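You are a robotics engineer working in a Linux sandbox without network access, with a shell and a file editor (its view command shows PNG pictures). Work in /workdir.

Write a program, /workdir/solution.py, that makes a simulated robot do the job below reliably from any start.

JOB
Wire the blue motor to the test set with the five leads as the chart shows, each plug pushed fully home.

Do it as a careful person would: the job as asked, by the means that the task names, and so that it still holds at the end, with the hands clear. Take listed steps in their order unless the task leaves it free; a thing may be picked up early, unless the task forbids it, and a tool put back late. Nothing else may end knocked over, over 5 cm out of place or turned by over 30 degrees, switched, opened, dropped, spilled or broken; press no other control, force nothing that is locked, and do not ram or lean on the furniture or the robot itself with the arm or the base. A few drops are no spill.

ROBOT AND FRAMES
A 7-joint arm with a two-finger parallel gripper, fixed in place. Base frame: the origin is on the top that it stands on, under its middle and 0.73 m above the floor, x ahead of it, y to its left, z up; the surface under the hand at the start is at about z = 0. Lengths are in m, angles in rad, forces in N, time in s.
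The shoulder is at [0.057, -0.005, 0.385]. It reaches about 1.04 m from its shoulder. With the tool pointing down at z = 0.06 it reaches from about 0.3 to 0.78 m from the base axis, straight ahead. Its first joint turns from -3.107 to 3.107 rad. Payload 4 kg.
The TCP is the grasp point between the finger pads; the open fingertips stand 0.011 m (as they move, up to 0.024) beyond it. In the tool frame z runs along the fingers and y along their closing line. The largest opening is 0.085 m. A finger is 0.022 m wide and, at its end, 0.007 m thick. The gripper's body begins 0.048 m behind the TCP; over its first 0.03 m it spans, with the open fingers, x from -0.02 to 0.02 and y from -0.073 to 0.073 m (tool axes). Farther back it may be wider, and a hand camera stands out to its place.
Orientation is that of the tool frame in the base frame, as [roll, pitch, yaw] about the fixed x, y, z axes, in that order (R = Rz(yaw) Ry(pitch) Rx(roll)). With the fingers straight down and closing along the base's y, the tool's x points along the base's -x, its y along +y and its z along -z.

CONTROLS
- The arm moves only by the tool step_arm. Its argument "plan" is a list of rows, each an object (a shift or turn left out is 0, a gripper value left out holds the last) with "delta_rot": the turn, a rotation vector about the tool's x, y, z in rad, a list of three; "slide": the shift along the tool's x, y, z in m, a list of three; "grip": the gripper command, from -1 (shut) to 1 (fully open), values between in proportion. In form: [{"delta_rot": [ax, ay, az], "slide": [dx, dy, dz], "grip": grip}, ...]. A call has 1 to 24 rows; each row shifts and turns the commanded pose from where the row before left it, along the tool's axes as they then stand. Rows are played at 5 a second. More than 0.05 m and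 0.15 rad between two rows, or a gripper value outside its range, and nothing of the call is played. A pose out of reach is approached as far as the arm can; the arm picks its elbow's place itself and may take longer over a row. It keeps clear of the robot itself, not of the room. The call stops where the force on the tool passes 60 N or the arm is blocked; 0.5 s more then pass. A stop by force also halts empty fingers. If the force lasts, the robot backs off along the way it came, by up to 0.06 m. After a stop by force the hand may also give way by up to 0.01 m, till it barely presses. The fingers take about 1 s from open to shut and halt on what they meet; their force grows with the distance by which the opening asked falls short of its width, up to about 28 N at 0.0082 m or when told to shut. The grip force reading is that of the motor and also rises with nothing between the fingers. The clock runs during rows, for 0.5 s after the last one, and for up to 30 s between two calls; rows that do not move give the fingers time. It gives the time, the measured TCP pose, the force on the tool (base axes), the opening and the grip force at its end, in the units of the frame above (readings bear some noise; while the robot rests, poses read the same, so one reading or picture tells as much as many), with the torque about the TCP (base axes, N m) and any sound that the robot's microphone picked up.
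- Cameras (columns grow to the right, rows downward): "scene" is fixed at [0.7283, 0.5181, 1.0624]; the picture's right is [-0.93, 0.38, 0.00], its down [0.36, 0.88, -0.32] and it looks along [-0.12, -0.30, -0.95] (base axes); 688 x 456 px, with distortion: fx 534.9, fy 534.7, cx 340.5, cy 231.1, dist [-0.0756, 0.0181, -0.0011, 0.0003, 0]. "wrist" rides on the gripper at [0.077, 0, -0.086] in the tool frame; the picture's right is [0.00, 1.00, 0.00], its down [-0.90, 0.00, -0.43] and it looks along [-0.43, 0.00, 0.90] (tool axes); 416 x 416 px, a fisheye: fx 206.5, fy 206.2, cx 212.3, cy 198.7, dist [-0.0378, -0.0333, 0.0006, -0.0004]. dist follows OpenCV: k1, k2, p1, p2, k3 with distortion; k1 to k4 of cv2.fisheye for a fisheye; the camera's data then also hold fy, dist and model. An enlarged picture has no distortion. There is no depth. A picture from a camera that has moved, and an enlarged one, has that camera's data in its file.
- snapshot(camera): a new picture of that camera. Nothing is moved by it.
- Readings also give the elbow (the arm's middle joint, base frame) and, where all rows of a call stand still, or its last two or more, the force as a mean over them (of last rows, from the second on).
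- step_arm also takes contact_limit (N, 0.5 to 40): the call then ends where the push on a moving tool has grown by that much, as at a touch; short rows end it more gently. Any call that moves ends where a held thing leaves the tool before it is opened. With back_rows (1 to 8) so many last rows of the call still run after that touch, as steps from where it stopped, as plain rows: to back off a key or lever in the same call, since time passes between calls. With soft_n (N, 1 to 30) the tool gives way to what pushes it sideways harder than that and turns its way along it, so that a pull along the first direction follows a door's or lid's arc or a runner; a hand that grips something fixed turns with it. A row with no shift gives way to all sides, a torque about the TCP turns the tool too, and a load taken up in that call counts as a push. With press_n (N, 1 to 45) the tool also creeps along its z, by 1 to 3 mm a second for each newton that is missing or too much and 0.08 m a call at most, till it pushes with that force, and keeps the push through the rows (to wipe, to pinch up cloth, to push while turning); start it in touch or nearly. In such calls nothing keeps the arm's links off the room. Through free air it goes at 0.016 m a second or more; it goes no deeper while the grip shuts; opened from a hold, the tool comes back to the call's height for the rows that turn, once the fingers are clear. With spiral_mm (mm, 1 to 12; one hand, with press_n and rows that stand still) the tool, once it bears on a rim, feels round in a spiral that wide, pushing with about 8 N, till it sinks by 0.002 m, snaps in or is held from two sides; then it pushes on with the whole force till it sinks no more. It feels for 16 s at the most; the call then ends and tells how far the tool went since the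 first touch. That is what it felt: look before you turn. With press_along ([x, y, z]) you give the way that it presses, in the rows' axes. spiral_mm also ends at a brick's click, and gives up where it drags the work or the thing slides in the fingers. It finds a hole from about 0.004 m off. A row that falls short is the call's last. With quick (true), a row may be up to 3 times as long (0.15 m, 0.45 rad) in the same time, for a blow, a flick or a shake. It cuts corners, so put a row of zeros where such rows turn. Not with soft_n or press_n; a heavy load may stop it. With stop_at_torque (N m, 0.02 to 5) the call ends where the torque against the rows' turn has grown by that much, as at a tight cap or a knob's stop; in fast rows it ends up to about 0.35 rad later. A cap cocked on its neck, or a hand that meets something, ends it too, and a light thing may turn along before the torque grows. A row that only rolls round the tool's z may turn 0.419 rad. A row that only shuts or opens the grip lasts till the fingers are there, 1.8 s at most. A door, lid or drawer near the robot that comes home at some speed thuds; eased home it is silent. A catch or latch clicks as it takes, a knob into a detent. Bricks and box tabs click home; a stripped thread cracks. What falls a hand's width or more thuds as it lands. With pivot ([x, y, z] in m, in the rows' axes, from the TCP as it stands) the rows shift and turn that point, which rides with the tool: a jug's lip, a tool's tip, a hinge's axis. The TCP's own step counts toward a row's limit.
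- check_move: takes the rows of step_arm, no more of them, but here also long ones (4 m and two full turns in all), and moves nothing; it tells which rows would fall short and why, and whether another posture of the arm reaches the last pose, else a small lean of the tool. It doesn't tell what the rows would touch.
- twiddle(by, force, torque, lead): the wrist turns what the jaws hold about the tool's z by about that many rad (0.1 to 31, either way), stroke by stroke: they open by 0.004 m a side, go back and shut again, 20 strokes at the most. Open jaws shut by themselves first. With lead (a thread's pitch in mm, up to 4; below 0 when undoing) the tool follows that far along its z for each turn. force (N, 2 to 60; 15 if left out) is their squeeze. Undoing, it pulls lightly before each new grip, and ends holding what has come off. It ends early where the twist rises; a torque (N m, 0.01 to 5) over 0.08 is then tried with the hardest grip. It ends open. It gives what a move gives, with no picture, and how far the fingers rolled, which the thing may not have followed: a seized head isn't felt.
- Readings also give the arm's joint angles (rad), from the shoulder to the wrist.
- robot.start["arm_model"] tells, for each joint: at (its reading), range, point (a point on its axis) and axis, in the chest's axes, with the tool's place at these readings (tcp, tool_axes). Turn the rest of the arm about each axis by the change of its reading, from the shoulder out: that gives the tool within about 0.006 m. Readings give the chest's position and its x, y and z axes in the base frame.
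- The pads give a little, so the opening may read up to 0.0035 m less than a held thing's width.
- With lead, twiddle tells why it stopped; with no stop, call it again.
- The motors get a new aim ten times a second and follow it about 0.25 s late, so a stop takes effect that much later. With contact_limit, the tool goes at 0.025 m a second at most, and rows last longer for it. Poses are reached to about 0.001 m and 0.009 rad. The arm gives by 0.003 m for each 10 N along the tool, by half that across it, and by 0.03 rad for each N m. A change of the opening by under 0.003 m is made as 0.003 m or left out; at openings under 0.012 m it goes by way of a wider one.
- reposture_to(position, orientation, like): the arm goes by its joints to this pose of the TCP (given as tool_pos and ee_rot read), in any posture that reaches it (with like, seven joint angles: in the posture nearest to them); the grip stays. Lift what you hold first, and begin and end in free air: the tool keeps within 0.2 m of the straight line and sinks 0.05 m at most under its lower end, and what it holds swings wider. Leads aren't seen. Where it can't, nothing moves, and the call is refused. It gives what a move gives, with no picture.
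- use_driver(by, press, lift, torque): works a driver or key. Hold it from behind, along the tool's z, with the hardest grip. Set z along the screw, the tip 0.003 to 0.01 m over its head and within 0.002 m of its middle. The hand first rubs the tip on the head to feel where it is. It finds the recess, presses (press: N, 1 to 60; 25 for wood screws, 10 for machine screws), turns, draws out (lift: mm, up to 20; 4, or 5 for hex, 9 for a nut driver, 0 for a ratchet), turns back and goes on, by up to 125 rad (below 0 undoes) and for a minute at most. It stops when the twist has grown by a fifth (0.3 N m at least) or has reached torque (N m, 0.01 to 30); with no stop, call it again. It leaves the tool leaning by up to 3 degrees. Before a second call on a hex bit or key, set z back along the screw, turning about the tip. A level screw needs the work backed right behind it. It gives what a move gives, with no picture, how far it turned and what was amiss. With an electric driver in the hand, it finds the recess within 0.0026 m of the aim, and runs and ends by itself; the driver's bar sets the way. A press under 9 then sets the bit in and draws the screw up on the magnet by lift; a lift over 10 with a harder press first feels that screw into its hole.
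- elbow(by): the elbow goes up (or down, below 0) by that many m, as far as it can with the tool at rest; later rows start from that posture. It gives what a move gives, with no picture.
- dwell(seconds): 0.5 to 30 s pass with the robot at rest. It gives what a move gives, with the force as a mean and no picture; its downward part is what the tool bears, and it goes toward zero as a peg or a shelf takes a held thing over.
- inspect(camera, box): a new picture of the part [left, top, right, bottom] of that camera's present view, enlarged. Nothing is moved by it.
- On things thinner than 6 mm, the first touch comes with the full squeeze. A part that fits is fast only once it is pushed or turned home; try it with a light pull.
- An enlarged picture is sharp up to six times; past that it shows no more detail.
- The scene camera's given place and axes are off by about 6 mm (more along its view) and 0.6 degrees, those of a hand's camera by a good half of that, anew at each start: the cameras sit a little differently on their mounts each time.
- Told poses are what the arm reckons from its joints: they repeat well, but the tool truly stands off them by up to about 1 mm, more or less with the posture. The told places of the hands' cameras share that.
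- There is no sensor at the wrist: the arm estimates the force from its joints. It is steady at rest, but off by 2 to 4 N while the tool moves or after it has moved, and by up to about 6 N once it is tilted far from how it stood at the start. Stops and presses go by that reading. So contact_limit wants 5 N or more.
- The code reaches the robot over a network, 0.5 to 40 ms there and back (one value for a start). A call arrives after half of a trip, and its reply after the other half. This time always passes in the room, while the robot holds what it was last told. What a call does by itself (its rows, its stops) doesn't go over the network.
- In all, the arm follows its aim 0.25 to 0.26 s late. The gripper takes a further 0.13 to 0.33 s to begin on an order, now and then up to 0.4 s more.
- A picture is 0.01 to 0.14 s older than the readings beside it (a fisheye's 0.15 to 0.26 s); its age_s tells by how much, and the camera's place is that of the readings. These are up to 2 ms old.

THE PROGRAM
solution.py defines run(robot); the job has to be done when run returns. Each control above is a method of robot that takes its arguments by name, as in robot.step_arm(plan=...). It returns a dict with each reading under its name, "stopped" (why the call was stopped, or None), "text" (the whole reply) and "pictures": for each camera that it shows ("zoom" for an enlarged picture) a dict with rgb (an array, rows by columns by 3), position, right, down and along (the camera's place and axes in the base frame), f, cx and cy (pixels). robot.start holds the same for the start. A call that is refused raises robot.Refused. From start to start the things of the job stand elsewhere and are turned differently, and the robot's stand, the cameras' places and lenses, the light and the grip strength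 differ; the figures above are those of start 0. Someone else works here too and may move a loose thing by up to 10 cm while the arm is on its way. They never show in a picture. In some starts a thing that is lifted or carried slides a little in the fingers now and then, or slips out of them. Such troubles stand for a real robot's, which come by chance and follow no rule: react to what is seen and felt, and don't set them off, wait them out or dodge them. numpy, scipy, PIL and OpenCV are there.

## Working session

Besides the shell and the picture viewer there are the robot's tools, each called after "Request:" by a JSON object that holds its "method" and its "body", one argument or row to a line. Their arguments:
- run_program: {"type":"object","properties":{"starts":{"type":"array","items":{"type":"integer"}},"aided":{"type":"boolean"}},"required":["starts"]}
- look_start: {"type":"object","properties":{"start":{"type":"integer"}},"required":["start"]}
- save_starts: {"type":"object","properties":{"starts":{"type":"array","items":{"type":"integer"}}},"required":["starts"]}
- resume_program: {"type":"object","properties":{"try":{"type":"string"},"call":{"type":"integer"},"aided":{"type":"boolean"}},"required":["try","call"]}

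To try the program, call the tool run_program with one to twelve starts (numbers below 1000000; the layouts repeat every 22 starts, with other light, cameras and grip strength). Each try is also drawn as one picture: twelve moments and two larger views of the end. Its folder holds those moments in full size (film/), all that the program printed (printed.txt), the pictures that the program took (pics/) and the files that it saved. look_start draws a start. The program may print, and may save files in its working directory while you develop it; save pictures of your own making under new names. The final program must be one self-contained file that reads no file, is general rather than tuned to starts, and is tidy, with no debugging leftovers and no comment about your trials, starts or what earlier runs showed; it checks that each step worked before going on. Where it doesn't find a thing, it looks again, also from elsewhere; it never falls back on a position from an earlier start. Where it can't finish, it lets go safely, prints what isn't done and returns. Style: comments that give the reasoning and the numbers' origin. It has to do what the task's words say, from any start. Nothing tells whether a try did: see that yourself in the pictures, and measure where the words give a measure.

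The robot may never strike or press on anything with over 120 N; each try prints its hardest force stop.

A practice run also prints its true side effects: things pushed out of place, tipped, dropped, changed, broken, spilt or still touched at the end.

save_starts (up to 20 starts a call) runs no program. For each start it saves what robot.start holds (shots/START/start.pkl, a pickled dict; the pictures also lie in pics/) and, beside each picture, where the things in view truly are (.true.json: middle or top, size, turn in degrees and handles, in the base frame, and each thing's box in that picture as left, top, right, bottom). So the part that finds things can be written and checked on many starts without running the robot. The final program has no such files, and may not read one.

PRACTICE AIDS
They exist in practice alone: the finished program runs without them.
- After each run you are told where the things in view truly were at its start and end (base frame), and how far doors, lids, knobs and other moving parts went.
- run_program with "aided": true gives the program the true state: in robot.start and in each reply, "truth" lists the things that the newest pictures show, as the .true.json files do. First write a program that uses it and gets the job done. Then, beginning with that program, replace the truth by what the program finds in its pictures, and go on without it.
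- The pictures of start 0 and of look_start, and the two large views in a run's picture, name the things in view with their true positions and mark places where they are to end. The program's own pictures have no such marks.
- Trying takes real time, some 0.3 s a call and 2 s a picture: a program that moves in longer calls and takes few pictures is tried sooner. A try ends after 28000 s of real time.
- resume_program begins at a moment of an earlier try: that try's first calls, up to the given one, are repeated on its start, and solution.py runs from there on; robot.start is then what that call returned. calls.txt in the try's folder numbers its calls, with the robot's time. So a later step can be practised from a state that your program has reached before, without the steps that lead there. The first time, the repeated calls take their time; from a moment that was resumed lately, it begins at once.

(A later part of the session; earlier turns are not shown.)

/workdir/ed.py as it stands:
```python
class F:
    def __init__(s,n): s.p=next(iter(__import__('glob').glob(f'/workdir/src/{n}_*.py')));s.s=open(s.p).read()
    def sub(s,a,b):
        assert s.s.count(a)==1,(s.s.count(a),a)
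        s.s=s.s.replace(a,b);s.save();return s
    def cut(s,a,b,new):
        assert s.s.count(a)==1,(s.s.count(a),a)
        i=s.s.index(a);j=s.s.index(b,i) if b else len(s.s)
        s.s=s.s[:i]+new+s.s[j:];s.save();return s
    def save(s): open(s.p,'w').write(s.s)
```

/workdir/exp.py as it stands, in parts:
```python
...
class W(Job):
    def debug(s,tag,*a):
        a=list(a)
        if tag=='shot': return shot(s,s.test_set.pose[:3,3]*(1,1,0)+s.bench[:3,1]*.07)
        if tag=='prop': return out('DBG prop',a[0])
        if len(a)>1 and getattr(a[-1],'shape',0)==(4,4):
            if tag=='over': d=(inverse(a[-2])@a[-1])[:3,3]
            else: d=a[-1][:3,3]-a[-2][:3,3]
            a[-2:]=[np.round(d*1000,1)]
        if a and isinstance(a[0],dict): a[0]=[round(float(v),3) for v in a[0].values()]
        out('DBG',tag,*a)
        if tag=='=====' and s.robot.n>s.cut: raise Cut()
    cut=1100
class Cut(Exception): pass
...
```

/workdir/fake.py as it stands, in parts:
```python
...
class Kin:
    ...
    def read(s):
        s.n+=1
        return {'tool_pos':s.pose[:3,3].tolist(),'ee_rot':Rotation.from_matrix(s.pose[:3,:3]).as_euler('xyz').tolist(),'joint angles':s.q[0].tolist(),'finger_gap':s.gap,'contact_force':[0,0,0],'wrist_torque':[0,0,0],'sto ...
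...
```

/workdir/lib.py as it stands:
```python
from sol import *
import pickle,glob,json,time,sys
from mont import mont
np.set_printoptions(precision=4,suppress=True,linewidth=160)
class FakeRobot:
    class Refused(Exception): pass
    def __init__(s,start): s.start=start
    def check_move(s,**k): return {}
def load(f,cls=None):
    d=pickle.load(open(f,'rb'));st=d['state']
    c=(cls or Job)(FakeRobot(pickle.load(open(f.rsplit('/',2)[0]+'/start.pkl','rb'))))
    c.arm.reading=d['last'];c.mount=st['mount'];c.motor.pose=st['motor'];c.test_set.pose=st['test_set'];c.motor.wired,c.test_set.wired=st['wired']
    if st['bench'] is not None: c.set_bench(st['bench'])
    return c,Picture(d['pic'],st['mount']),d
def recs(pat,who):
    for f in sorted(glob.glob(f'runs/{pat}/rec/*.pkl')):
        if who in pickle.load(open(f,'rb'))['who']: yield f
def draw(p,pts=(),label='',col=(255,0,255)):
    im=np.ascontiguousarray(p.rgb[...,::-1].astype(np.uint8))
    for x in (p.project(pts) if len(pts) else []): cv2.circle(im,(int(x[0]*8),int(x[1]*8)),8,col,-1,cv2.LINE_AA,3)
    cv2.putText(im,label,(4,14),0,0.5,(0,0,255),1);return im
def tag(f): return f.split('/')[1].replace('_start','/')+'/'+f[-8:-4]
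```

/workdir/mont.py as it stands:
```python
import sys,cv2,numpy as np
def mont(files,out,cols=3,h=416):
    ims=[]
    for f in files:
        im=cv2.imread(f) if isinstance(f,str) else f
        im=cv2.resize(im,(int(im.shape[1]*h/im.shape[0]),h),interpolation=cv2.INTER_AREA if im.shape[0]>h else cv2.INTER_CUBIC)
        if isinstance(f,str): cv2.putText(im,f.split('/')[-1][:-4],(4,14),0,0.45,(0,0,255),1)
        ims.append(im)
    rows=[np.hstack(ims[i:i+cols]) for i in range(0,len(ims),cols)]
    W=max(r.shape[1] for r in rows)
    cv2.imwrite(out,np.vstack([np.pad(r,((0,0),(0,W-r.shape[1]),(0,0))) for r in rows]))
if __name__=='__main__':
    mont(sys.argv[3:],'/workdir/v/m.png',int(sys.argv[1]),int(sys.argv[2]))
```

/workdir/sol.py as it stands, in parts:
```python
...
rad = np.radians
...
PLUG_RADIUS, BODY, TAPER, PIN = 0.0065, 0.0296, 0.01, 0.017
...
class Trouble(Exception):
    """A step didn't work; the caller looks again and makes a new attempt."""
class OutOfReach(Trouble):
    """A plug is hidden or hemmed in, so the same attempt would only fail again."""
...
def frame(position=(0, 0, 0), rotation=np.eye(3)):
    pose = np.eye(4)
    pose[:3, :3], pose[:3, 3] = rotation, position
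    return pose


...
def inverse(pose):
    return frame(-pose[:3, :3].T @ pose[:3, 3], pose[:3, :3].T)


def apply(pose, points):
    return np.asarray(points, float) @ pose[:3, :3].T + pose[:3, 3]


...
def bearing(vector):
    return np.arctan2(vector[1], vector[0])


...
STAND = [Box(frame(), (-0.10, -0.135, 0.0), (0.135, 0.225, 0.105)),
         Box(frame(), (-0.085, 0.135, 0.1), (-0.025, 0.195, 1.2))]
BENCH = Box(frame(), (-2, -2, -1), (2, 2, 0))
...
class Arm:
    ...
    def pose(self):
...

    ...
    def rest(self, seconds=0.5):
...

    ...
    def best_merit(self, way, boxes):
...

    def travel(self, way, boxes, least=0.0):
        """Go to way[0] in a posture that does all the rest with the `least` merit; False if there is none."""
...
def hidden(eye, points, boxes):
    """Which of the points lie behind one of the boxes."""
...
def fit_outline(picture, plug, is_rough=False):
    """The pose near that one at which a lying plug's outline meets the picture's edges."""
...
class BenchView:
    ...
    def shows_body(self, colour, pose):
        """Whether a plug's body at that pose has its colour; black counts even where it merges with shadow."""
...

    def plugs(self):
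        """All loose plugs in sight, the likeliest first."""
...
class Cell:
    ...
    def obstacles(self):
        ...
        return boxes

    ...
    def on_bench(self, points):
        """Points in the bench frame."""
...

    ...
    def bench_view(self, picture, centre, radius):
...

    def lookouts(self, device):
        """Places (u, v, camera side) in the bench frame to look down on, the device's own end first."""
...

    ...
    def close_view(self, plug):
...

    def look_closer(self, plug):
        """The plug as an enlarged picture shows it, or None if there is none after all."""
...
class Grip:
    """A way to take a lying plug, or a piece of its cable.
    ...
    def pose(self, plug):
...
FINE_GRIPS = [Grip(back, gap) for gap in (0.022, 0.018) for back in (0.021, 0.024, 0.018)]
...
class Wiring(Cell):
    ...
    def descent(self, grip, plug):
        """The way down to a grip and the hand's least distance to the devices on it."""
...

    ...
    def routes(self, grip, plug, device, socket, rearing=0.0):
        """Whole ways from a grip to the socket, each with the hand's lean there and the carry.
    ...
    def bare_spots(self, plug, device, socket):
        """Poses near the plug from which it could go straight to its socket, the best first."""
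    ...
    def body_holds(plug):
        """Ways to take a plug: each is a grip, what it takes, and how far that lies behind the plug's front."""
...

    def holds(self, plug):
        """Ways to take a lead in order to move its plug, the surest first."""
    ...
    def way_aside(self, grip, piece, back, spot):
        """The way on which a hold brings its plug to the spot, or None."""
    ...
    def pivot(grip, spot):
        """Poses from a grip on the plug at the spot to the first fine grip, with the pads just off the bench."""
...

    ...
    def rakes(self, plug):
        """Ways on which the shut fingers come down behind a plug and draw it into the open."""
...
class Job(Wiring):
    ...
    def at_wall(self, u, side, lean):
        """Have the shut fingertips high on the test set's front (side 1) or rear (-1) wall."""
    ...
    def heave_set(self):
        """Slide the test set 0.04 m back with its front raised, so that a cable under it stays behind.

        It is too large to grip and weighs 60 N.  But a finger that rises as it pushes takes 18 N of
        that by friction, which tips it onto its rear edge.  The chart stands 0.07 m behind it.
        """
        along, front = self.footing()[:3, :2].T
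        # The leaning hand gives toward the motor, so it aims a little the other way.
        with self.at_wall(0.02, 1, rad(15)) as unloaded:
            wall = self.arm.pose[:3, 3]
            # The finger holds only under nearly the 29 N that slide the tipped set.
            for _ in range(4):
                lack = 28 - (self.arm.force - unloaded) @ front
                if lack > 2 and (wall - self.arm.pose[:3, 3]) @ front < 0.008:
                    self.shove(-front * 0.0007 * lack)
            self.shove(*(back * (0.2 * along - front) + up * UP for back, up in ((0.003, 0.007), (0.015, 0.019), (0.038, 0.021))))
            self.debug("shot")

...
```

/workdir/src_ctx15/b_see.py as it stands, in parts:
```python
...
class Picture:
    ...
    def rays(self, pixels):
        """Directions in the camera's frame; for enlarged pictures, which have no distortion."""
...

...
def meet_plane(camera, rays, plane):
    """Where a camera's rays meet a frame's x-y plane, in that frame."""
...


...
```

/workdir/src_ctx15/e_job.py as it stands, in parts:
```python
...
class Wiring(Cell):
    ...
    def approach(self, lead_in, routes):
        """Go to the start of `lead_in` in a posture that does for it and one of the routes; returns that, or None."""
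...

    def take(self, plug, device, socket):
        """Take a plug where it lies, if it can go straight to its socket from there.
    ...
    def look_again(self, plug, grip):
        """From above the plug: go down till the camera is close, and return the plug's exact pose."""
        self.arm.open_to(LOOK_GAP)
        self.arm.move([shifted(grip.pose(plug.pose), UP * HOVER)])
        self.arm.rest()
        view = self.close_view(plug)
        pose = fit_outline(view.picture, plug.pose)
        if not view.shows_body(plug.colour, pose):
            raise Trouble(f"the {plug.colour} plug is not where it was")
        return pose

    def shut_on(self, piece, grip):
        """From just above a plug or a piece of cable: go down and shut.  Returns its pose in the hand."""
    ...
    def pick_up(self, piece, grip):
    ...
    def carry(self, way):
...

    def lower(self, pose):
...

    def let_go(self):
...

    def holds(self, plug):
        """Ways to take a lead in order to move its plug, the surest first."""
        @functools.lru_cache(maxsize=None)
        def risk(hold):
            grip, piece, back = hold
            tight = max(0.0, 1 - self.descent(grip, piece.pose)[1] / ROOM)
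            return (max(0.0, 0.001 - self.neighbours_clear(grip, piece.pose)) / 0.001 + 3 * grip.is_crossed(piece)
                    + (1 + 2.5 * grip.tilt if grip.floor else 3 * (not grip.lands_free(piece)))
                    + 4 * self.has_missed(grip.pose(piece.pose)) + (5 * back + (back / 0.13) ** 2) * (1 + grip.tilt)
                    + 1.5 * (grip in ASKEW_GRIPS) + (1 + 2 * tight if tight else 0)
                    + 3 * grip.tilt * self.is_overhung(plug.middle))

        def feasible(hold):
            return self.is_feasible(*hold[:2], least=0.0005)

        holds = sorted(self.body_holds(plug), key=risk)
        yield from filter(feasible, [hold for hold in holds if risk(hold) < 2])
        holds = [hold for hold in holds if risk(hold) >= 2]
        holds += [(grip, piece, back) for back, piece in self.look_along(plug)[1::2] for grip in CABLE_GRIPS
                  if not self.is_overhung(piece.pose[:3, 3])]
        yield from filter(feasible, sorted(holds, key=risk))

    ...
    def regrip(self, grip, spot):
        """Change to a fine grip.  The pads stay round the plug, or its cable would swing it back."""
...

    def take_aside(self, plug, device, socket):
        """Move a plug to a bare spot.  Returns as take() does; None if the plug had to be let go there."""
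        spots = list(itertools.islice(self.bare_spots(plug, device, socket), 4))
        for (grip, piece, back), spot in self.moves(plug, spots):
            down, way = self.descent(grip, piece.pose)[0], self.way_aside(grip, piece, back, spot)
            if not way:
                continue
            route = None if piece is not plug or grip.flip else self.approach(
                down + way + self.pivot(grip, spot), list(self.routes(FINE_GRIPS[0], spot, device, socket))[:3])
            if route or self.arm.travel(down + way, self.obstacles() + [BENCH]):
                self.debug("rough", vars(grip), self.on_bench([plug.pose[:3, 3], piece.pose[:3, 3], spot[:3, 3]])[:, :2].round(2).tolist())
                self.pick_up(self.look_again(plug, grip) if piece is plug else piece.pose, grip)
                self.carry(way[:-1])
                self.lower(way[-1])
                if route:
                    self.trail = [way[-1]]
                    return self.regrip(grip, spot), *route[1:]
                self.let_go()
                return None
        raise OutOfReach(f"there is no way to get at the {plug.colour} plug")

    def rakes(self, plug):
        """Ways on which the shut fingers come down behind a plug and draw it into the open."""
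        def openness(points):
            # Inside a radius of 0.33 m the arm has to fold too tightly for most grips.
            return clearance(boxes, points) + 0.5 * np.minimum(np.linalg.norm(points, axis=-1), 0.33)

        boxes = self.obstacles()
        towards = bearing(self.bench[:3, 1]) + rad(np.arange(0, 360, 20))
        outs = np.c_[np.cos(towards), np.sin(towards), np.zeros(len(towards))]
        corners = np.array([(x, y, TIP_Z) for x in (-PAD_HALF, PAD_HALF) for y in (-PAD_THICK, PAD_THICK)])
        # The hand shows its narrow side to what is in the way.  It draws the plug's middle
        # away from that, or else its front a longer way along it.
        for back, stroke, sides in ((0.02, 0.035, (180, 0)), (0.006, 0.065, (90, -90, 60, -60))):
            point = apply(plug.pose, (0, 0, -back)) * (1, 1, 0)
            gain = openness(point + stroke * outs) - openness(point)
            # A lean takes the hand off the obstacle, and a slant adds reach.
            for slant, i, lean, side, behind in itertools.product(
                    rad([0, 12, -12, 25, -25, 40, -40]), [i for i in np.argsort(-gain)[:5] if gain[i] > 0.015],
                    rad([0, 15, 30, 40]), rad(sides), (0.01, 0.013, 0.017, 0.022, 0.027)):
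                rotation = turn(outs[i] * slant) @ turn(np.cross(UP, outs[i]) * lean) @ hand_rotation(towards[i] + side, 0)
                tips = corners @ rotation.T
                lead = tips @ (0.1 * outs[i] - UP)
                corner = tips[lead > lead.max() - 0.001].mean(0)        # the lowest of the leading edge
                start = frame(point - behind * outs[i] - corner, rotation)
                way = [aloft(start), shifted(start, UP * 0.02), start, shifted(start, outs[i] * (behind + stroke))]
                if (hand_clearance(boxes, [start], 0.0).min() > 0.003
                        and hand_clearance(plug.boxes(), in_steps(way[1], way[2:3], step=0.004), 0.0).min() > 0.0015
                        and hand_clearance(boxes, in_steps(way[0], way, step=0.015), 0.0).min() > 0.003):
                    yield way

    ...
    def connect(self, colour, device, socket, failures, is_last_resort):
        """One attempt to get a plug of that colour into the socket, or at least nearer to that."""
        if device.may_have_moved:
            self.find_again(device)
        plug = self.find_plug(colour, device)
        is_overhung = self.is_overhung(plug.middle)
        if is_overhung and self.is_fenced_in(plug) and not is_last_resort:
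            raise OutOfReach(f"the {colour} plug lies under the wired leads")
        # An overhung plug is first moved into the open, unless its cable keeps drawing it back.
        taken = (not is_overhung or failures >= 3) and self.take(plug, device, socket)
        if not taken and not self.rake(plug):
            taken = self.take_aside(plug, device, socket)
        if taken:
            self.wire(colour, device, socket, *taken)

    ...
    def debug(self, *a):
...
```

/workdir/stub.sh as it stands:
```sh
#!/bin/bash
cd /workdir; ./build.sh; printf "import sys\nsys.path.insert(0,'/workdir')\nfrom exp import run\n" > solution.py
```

```bash
cd /workdir && cat > t7.py <<'E'
from lib import *
def state(run,n,colour):
    fs=[f for f in sorted(glob.glob(f'runs/{run}/rec/*.pkl')) if int(f[-8:-4])>=n]
    c,p,d=load(fs[0]);assert 'overlook' in d['who'],d['who']
    u,v,_=c.lookouts(c.motor)[0];centre=apply(c.bench,(u,v,0))
    c.overview=c.bench_view(p,centre,.36);c.loose=c.overview.plugs()
    plug=min((x for x in c.loose if x.colour==colour),key=lambda x:np.linalg.norm(x.middle-centre))
    f=next(f for f in fs if 'look_closer' in pickle.load(open(f,'rb'))['who'])
    c2,p2,d2=load(f);c.arm.reading=d2['last'];c.enlarge=lambda pts:p2
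    seen=c.look_closer(plug);c.loose=[o for o in c.loose if o is not plug];c.look_along=lambda plug:[]
    return c,seen
if __name__=='__main__':
  for run,n,colour,sock in (('061_start13',849,'green','E'),('061_start13',949,'green','E'),('061_start35',497,'black','U2'),('061_start35',584,'black','U2')):
    c,plug=state(run,n,colour);B=c.obstacles()+[BENCH]
    print(run,n,plug.pose[:3,3].round(3),np.degrees(plug.yaw).round())
    spots=list(itertools.islice(c.bare_spots(plug,c.motor,sock),4))
    print([(s[:2,3].round(2).tolist(),np.degrees(bearing(s[:3,2])).round()) for s in spots])
    for hold in itertools.islice(c.holds(plug),12):
        grip,piece,back=hold;r=[]
        for spot in spots:
            down,way=c.descent(grip,piece.pose)[0],c.way_aside(grip,piece,back,spot)
            if not way: r.append(None);continue
            li=down+way+c.pivot(grip,spot)
            r.append([round(float(x),2) for x in (c.arm.best_merit(down+way,B),max([c.arm.best_merit(li+rt[0],B) for rt in list(c.routes(FINE_GRIPS[0],spot,c.motor,sock))[:3]]))])
        print('  ',grip.back,round(np.degrees(grip.tilt)),round(np.degrees(grip.roll)),grip.flip,piece is plug,r)
E
python t7.py
```

```text
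061_start13 849 [0.16  0.376 0.006] 88.0
[([0.08, 0.33], np.float64(180.0)), ([0.04, 0.33], np.float64(180.0)), ([0.11, 0.35], np.float64(180.0)), ([0.08, 0.37], np.float64(180.0))]
   0.015 0 0 False True [[0.87, -inf], [0.85, -inf], [0.92, -inf], [0.92, -inf]]
   0.023 0 0 False True [[0.88, -inf], [0.85, -inf], [0.92, -inf], [0.92, -inf]]
   0.008 0 0 False True [[0.87, -inf], [0.84, -inf], [0.93, -inf], [0.93, -inf]]
   0.015 20 0 False True [[0.3, 0.21], [0.3, 0.21], [0.3, 0.21], [0.3, 0.21]]
   0.023 20 0 False True [[0.23, -inf], [0.22, -inf], [0.23, -inf], [0.23, -inf]]
   0.008 20 0 False True [[0.35, 0.27], [0.35, 0.27], [0.36, 0.27], [0.36, 0.27]]
   0.015 0 0 True True [[0.87, -inf], [0.84, -inf], [0.97, 0.3], [0.97, 0.31]]
   0.023 0 0 True True [[0.88, -inf], [0.85, -inf], [0.96, 0.36], [0.96, 0.33]]
   0.008 0 0 True True [[0.86, -inf], [0.84, -inf], [0.97, 0.32], [0.97, 0.32]]
   0.015 20 0 True True [[0.89, -inf], [0.94, -inf], [0.93, -inf], [0.94, -inf]]
   0.023 20 0 True True [[0.88, -inf], [0.94, -inf], [0.93, -inf], [0.94, -inf]]
   0.008 20 0 True True [[0.9, -inf], [0.94, -inf], [0.93, -inf], [0.94, -inf]]
061_start13 949 [0.049 0.337 0.007] 134.0
[([0.03, 0.33], np.float64(180.0)), ([0.07, 0.33], np.float64(180.0)), ([0.05, 0.36], np.float64(180.0)), ([0.05, 0.3], np.float64(-165.0))]
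   0.015 0 0 False True [[0.83, -inf], [0.83, -inf], [0.83, -inf], [0.62, -inf]]
   0.023 0 0 False True [[0.78, -inf], [0.78, -inf], [0.78, -inf], [0.64, -inf]]
   0.008 0 0 False True [[0.84, -inf], [0.86, -inf], [0.87, -inf], [0.6, -inf]]
   0.015 20 0 False True [[0.21, -inf], [0.21, -inf], [0.21, -inf], [0.21, 0.2]]
   0.008 20 0 False True [[0.24, -inf], [0.24, -inf], [0.24, -inf], [0.24, -inf]]
   0.015 0 0 True True [[0.82, -inf], [0.82, -inf], [0.82, -inf], [0.61, -inf]]
   0.023 0 0 True True [[0.77, -inf], [0.77, -inf], [0.77, 0.2], [0.63, -inf]]
   0.008 0 0 True True [[0.84, -inf], [0.85, -inf], [0.87, -inf], [0.6, -inf]]
   0.015 20 0 True True [[0.97, -inf], [0.91, -inf], [0.97, -inf], None]
   0.023 20 0 True True [[0.97, -inf], [0.9, -inf], [0.97, -inf], None]
   0.008 20 0 True True [[0.97, -inf], [0.93, -inf], [0.97, -inf], None]
   0.015 10 0 False True [[0.47, 0.2], [0.47, 0.23], [0.47, 0.23], [0.47, 0.26]]
061_start35 497 [0.268 0.393 0.006] 69.0
[([0.2, 0.33], np.float64(180.0)), ([0.17, 0.35], np.float64(180.0)), ([0.2, 0.27], np.float64(-150.0)), ([0.24, 0.26], np.float64(-150.0))]
   0.015 0 0 False True [[0.96, -inf], [0.96, -inf], None, None]
   0.008 0 0 False True [[0.97, -inf], [0.97, -inf], None, None]
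   0.015 20 0 False True [[0.72, 0.49], [0.72, 0.49], [0.72, 0.48], None]
   0.008 20 0 False True [[0.78, 0.51], [0.78, 0.5], [0.78, 0.47], None]
   0.015 0 0 True True [[0.99, -inf], [0.99, -inf], [0.78, 0.39], None]
   0.008 0 0 True True [[0.99, -inf], [0.99, -inf], [0.73, 0.41], None]
   0.015 20 0 True True [[0.93, -inf], [0.94, -inf], [-inf, -inf], None]
   0.008 20 0 True True [[0.94, -inf], [0.94, -inf], None, None]
   0.008 35 0 False True [[0.17, -inf], [0.17, -inf], [0.17, -inf], [0.17, -inf]]
   0.015 10 0 False True [[0.91, -inf], [0.91, -inf], [0.9, -inf], None]
   0.008 10 0 False True [[0.91, -inf], [0.91, -inf], [0.9, -inf], None]
   0.015 35 0 True True [[0.62, -inf], [0.62, -inf], None, None]
061_start35 584 [0.171 0.366 0.007] 135.0
[([0.16, 0.35], np.float64(180.0)), ([0.2, 0.34], np.float64(180.0)), ([0.22, 0.37], np.float64(180.0)), ([0.23, 0.32], np.float64(180.0))]
   0.015 0 0 False True [[0.95, -inf], [0.95, -inf], [0.95, -inf], [0.95, -inf]]
   0.023 0 0 False True [[0.96, -inf], [0.96, -inf], [0.98, -inf], [0.95, -inf]]
   0.008 0 0 False True [[0.95, -inf], [0.95, -inf], [0.95, -inf], [0.95, -inf]]
   0.015 20 0 False True [[0.94, 0.44], [0.94, 0.44], [0.94, 0.44], [0.94, 0.44]]
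   0.023 20 0 False True [[0.93, 0.45], [0.93, 0.45], [0.93, 0.45], [0.93, 0.45]]
   0.008 20 0 False True [[0.95, 0.44], [0.95, 0.44], [0.95, 0.44], [0.95, 0.44]]
   0.015 0 0 True True [[0.96, -inf], [0.95, -inf], [0.96, -inf], [0.95, -inf]]
   0.023 0 0 True True [[0.97, -inf], [0.96, -inf], [0.97, -inf], [0.95, -inf]]
   0.008 0 0 True True [[0.95, -inf], [0.95, -inf], [0.95, -inf], [0.95, -inf]]
   0.015 20 0 True True [[0.95, -inf], [0.94, -inf], [0.93, -inf], [0.85, -inf]]
   0.023 20 0 True True [[0.94, -inf], [0.94, -inf], [0.93, -inf], [0.87, -inf]]
   0.008 20 0 True True [[0.95, -inf], [0.94, -inf], [0.94, -inf], [0.84, -inf]]
```

```bash
cd /workdir && python - <<'E'
from t7 import *
ims=[]
for f in sorted(glob.glob('runs/061_start35/rec/*.pkl')):
    n=int(f[-8:-4])
    if 280<=n<=395:
        c,p,d=load(f);print(n,d['who'][-40:])
        if 'find_plug' in d['who'] or 'look_along' in d['who'] or 'look_again' in d['who']: ims.append(draw(p,label=f[-8:-4]+' '+d['who'][-28:]))
mont(ims[:10],'v/m.png',5,380)
E
```

```text
280 e_in/find_again/sight/read_rings/enlarge
291 le_in/free_lead/pinned/overlook/snapshot
300 e_in/connect/find_plug/overlook/snapshot
301 find_plug/look_closer/close_view/enlarge
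309 take_aside/look_again/close_view/enlarge
323 nect/take_aside/regrip/held_pose/enlarge
329 onnect/wire/remeasure/read_rings/enlarge
330 rouble_in/connect/wire/held_pose/enlarge
350 e_in/connect/find_plug/overlook/snapshot
351 find_plug/look_closer/close_view/enlarge
362 moves/<genexpr>/holds/look_along/enlarge
```

View /workdir/v/m.png

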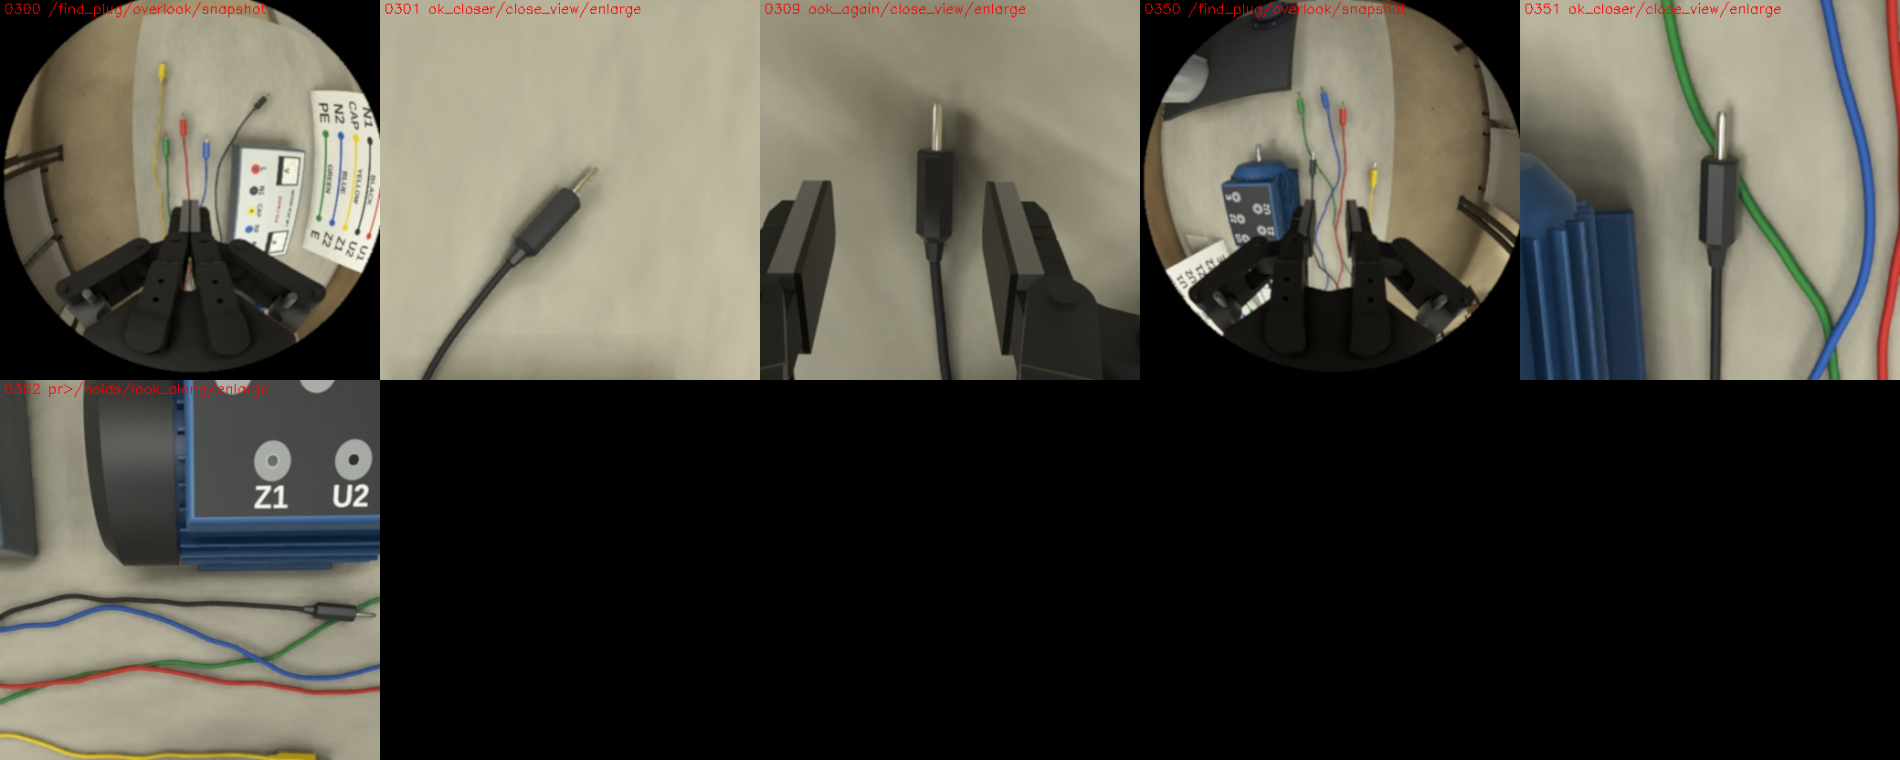

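```bash
cd /workdir && cat > t8.py <<'E'
from t7 import *
c,plug=state('061_start35',340,'black');B=c.obstacles()+[BENCH]
print(plug.pose[:3,3].round(3),np.degrees(plug.yaw).round(),c.on_bench(plug.middle))
spots=list(itertools.islice(c.bare_spots(plug,c.motor,'U2'),4))
print([(s[:2,3].round(2).tolist(),np.degrees(bearing(s[:3,2])).round()) for s in spots])
for hold in itertools.islice(c.holds(plug),12):
    grip,piece,back=hold;r=[]
    for spot in spots:
        down,way=c.descent(grip,piece.pose)[0],c.way_aside(grip,piece,back,spot)
        r.append(way and round(float(c.arm.best_merit(down+way,B)),2))
    print('  ',grip.back,round(np.degrees(grip.tilt)),round(np.degrees(grip.roll)),grip.flip,piece is plug,c.descent(grip,piece.pose)[1].round(4),r)
E
python t8.py
```

```text
[0.254 0.247 0.007] 175.0 [-0.354  -0.1706  0.0065]
[([0.25, 0.31], np.float64(180.0)), ([0.25, 0.27], np.float64(-150.0)), ([0.22, 0.33], np.float64(180.0)), ([0.18, 0.34], np.float64(180.0))]
```

```bash
cd /workdir && cat >> t8.py <<'E'
print('motor frame',apply(inverse(c.motor.pose),plug.middle))
r=sorted(((c.descent(g,p.pose)[1],g.back,round(np.degrees(g.tilt)),round(np.degrees(g.roll)),g.flip,p is plug,g,p) for g,p,_ in c.body_holds(plug)),key=lambda x:-x[0])
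for x in r[:8]: print(round(x[0],4),x[1:6],c.arm.best_merit(c.descent(x[6],x[7].pose)[0],B))
t=time.time();ws=list(itertools.islice(c.rakes(plug),5));print(len(ws),time.time()-t)
for w in ws: print(w[2][:3,3].round(3),w[3][:3,3].round(3),np.degrees(np.arccos(-w[2][2,2])).round(),c.arm.best_merit(w,B))
for roll in (12,20,25,30):
    for s in (1,-1): print(roll*s,c.descent(Grip(.015,.018,0,rad(roll*s)),plug.pose)[1].round(4),end='; ')
E
python t8.py
```

```text
[0.254 0.247 0.007] 175.0 [-0.354  -0.1706  0.0065]
[([0.25, 0.31], np.float64(180.0)), ([0.25, 0.27], np.float64(-150.0)), ([0.22, 0.33], np.float64(180.0)), ([0.18, 0.34], np.float64(180.0))]
motor frame [-0.0553  0.092  -0.131 ]
-0.0054 (0.008, 35, 12, True, True) 0.7649505590336376
-0.0063 (0.015, 35, 12, True, True) 0.7651251110789812
-0.0067 (0.008, 20, 12, True, True) 0.9089203736391813
-0.0074 (0.023, 35, 12, True, True) 0.7670582511870767
-0.0075 (0.015, 20, 12, True, True) 0.9235054275998931
-0.0076 (0.008, 35, 0, True, True) 0.24426266393032392
-0.0077 (0.008, 35, 0, True, True) 0.24524347128539684
-0.0084 (0.023, 20, 12, True, True) 0.9526744413992575
0 7.459814786911011
12 -0.0101; -12 -0.0347; 20 -0.0005; -20 -0.0363; 25 0.0024; -25 -0.0448; 30 0.4644; -30 0.371; 
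```

```bash
cd /workdir && python - <<'E'
from ed import F
f=F('e')
f.sub('''        self.arm.rest()
        view = self.close_view(plug)
        pose = fit_outline(view.picture, plug.pose)
        if not view.shows_body(plug.colour, pose):
''','''        self.arm.rest()
        view = self.close_view(plug)
        if hidden(view.picture.pose[:3, 3], plug.middle, STAND):    # then the look from aloft has to do
            self.debug("blind")
            return plug.pose
        pose = fit_outline(view.picture, plug.pose)
        if not view.shows_body(plug.colour, pose):
''')
f.sub('''    def holds(self, plug):
        """Ways to take a lead in order to move its plug, the surest first."""''','''    def holds(self, plug, sure_only=False):
        """Ways to take a lead in order to move its plug, the surest first."""''')
f.sub('''        holds = [hold for hold in holds if risk(hold) >= 2]
''','''        if sure_only:
            return
        holds = [hold for hold in holds if risk(hold) >= 2]
''')
s=open('src/e_job.py').read()
a=s.index("    def take_aside(");b=s.index("    def rakes(")
s=s[:a]+'''    def take_aside(self, plug, device, socket, may_spring):
        """Move a plug to a bare spot.  Returns as take() does; None if the plug had to be let go there.

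        If its cable may make it spring back, the holds that needn't let go of it come first.
        """
        spots = list(itertools.islice(self.bare_spots(plug, device, socket), 4))
        firm = itertools.product(itertools.islice(self.holds(plug, sure_only=True), 9 * may_spring), spots[:2])
        for may_let_go, moves in ((False, firm), (True, self.moves(plug, spots))):
            for (grip, piece, back), spot in moves:
                down, way = self.descent(grip, piece.pose)[0], self.way_aside(grip, piece, back, spot)
                if not way:
                    continue
                route = None if piece is not plug or grip.flip else self.approach(
                    down + way + self.pivot(grip, spot), list(self.routes(FINE_GRIPS[0], spot, device, socket))[:3])
                if route or may_let_go and self.arm.travel(down + way, self.obstacles() + [BENCH]):
                    self.debug("rough", vars(grip), self.on_bench([plug.pose[:3, 3], piece.pose[:3, 3], spot[:3, 3]])[:, :2].round(2).tolist())
                    self.pick_up(self.look_again(plug, grip) if piece is plug else piece.pose, grip)
                    self.carry(way[:-1])
                    self.lower(way[-1])
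                    if route:
                        self.trail = [way[-1]]
                        return self.regrip(grip, spot), *route[1:]
                    self.let_go()
                    return None
        raise OutOfReach(f"there is no way to get at the {plug.colour} plug")

'''+s[b:]
s=s.replace("self.take_aside(plug, device, socket)","self.take_aside(plug, device, socket, may_spring=failures % 2 == 1)")
open('src/e_job.py','w').write(s)
F('f').sub("self.at_wall(0.02, 1, rad(15))","self.at_wall(0.014, 1, rad(15))")
E
./build.sh; python - <<'E'
from lib import *
n=0;h=[]
for f in recs('06[1]_*','look_again'):
    c,p,d=load(f);n+=1
    # the plug is about where the picture's middle ray meets the bench
    pt=meet_plane(p.pose,p.rays(np.array([[208.,208.]])),frame((0,0,.0065)))
    if n==1: print(np.shape(pt))
E
sed -n 42,54p src/b_see.py
```

```text
(1, 2)
def plane_grid(pose, half_u, half_v, pitch):
    """Points on a frame's x-y plane: columns along its x, rows along its y."""
    u, v = np.meshgrid(*[np.arange(-round(h / pitch), round(h / pitch) + 1) * pitch for h in (half_u, half_v)])
    return apply(pose, np.dstack([u, v, np.zeros_like(u)]))


def meet_plane(camera, rays, plane):
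    """Where a camera's rays meet a frame's x-y plane, in that frame."""
    local = inverse(plane) @ camera
    directions = rays @ local[:3, :3].T
    return local[:2, 3] - directions[:, :2] * (local[2, 3] / directions[:, 2:])
```

```bash
cd /workdir && python - <<'E'
from ed import F
F('e').sub('''        if hidden(view.picture.pose[:3, 3], plug.middle, STAND):    # then the look from aloft has to do
            self.debug("blind")
            return plug.pose
        pose = fit_outline(view.picture, plug.pose)
        if not view.shows_body(plug.colour, pose):
            raise Trouble(f"the {plug.colour} plug is not where it was")
        return pose
''','''        pose = fit_outline(view.picture, plug.pose)
        if view.shows_body(plug.colour, pose):
            return pose
        if not hidden(view.picture.pose[:3, 3], apply(plug.pose, [(0, 0, 0), (0, 0, -BODY)]), self.obstacles()).any():
            raise Trouble(f"the {plug.colour} plug is not where it was")
        self.debug("blind")
        return plug.pose        # something hides it from here, so the look from aloft has to do
''')
E
sed -i 's/cut=1100/cut=2200/' exp_main.py; cp exp_main.py exp.py; ./stub.sh
```

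```text
(no output)
```

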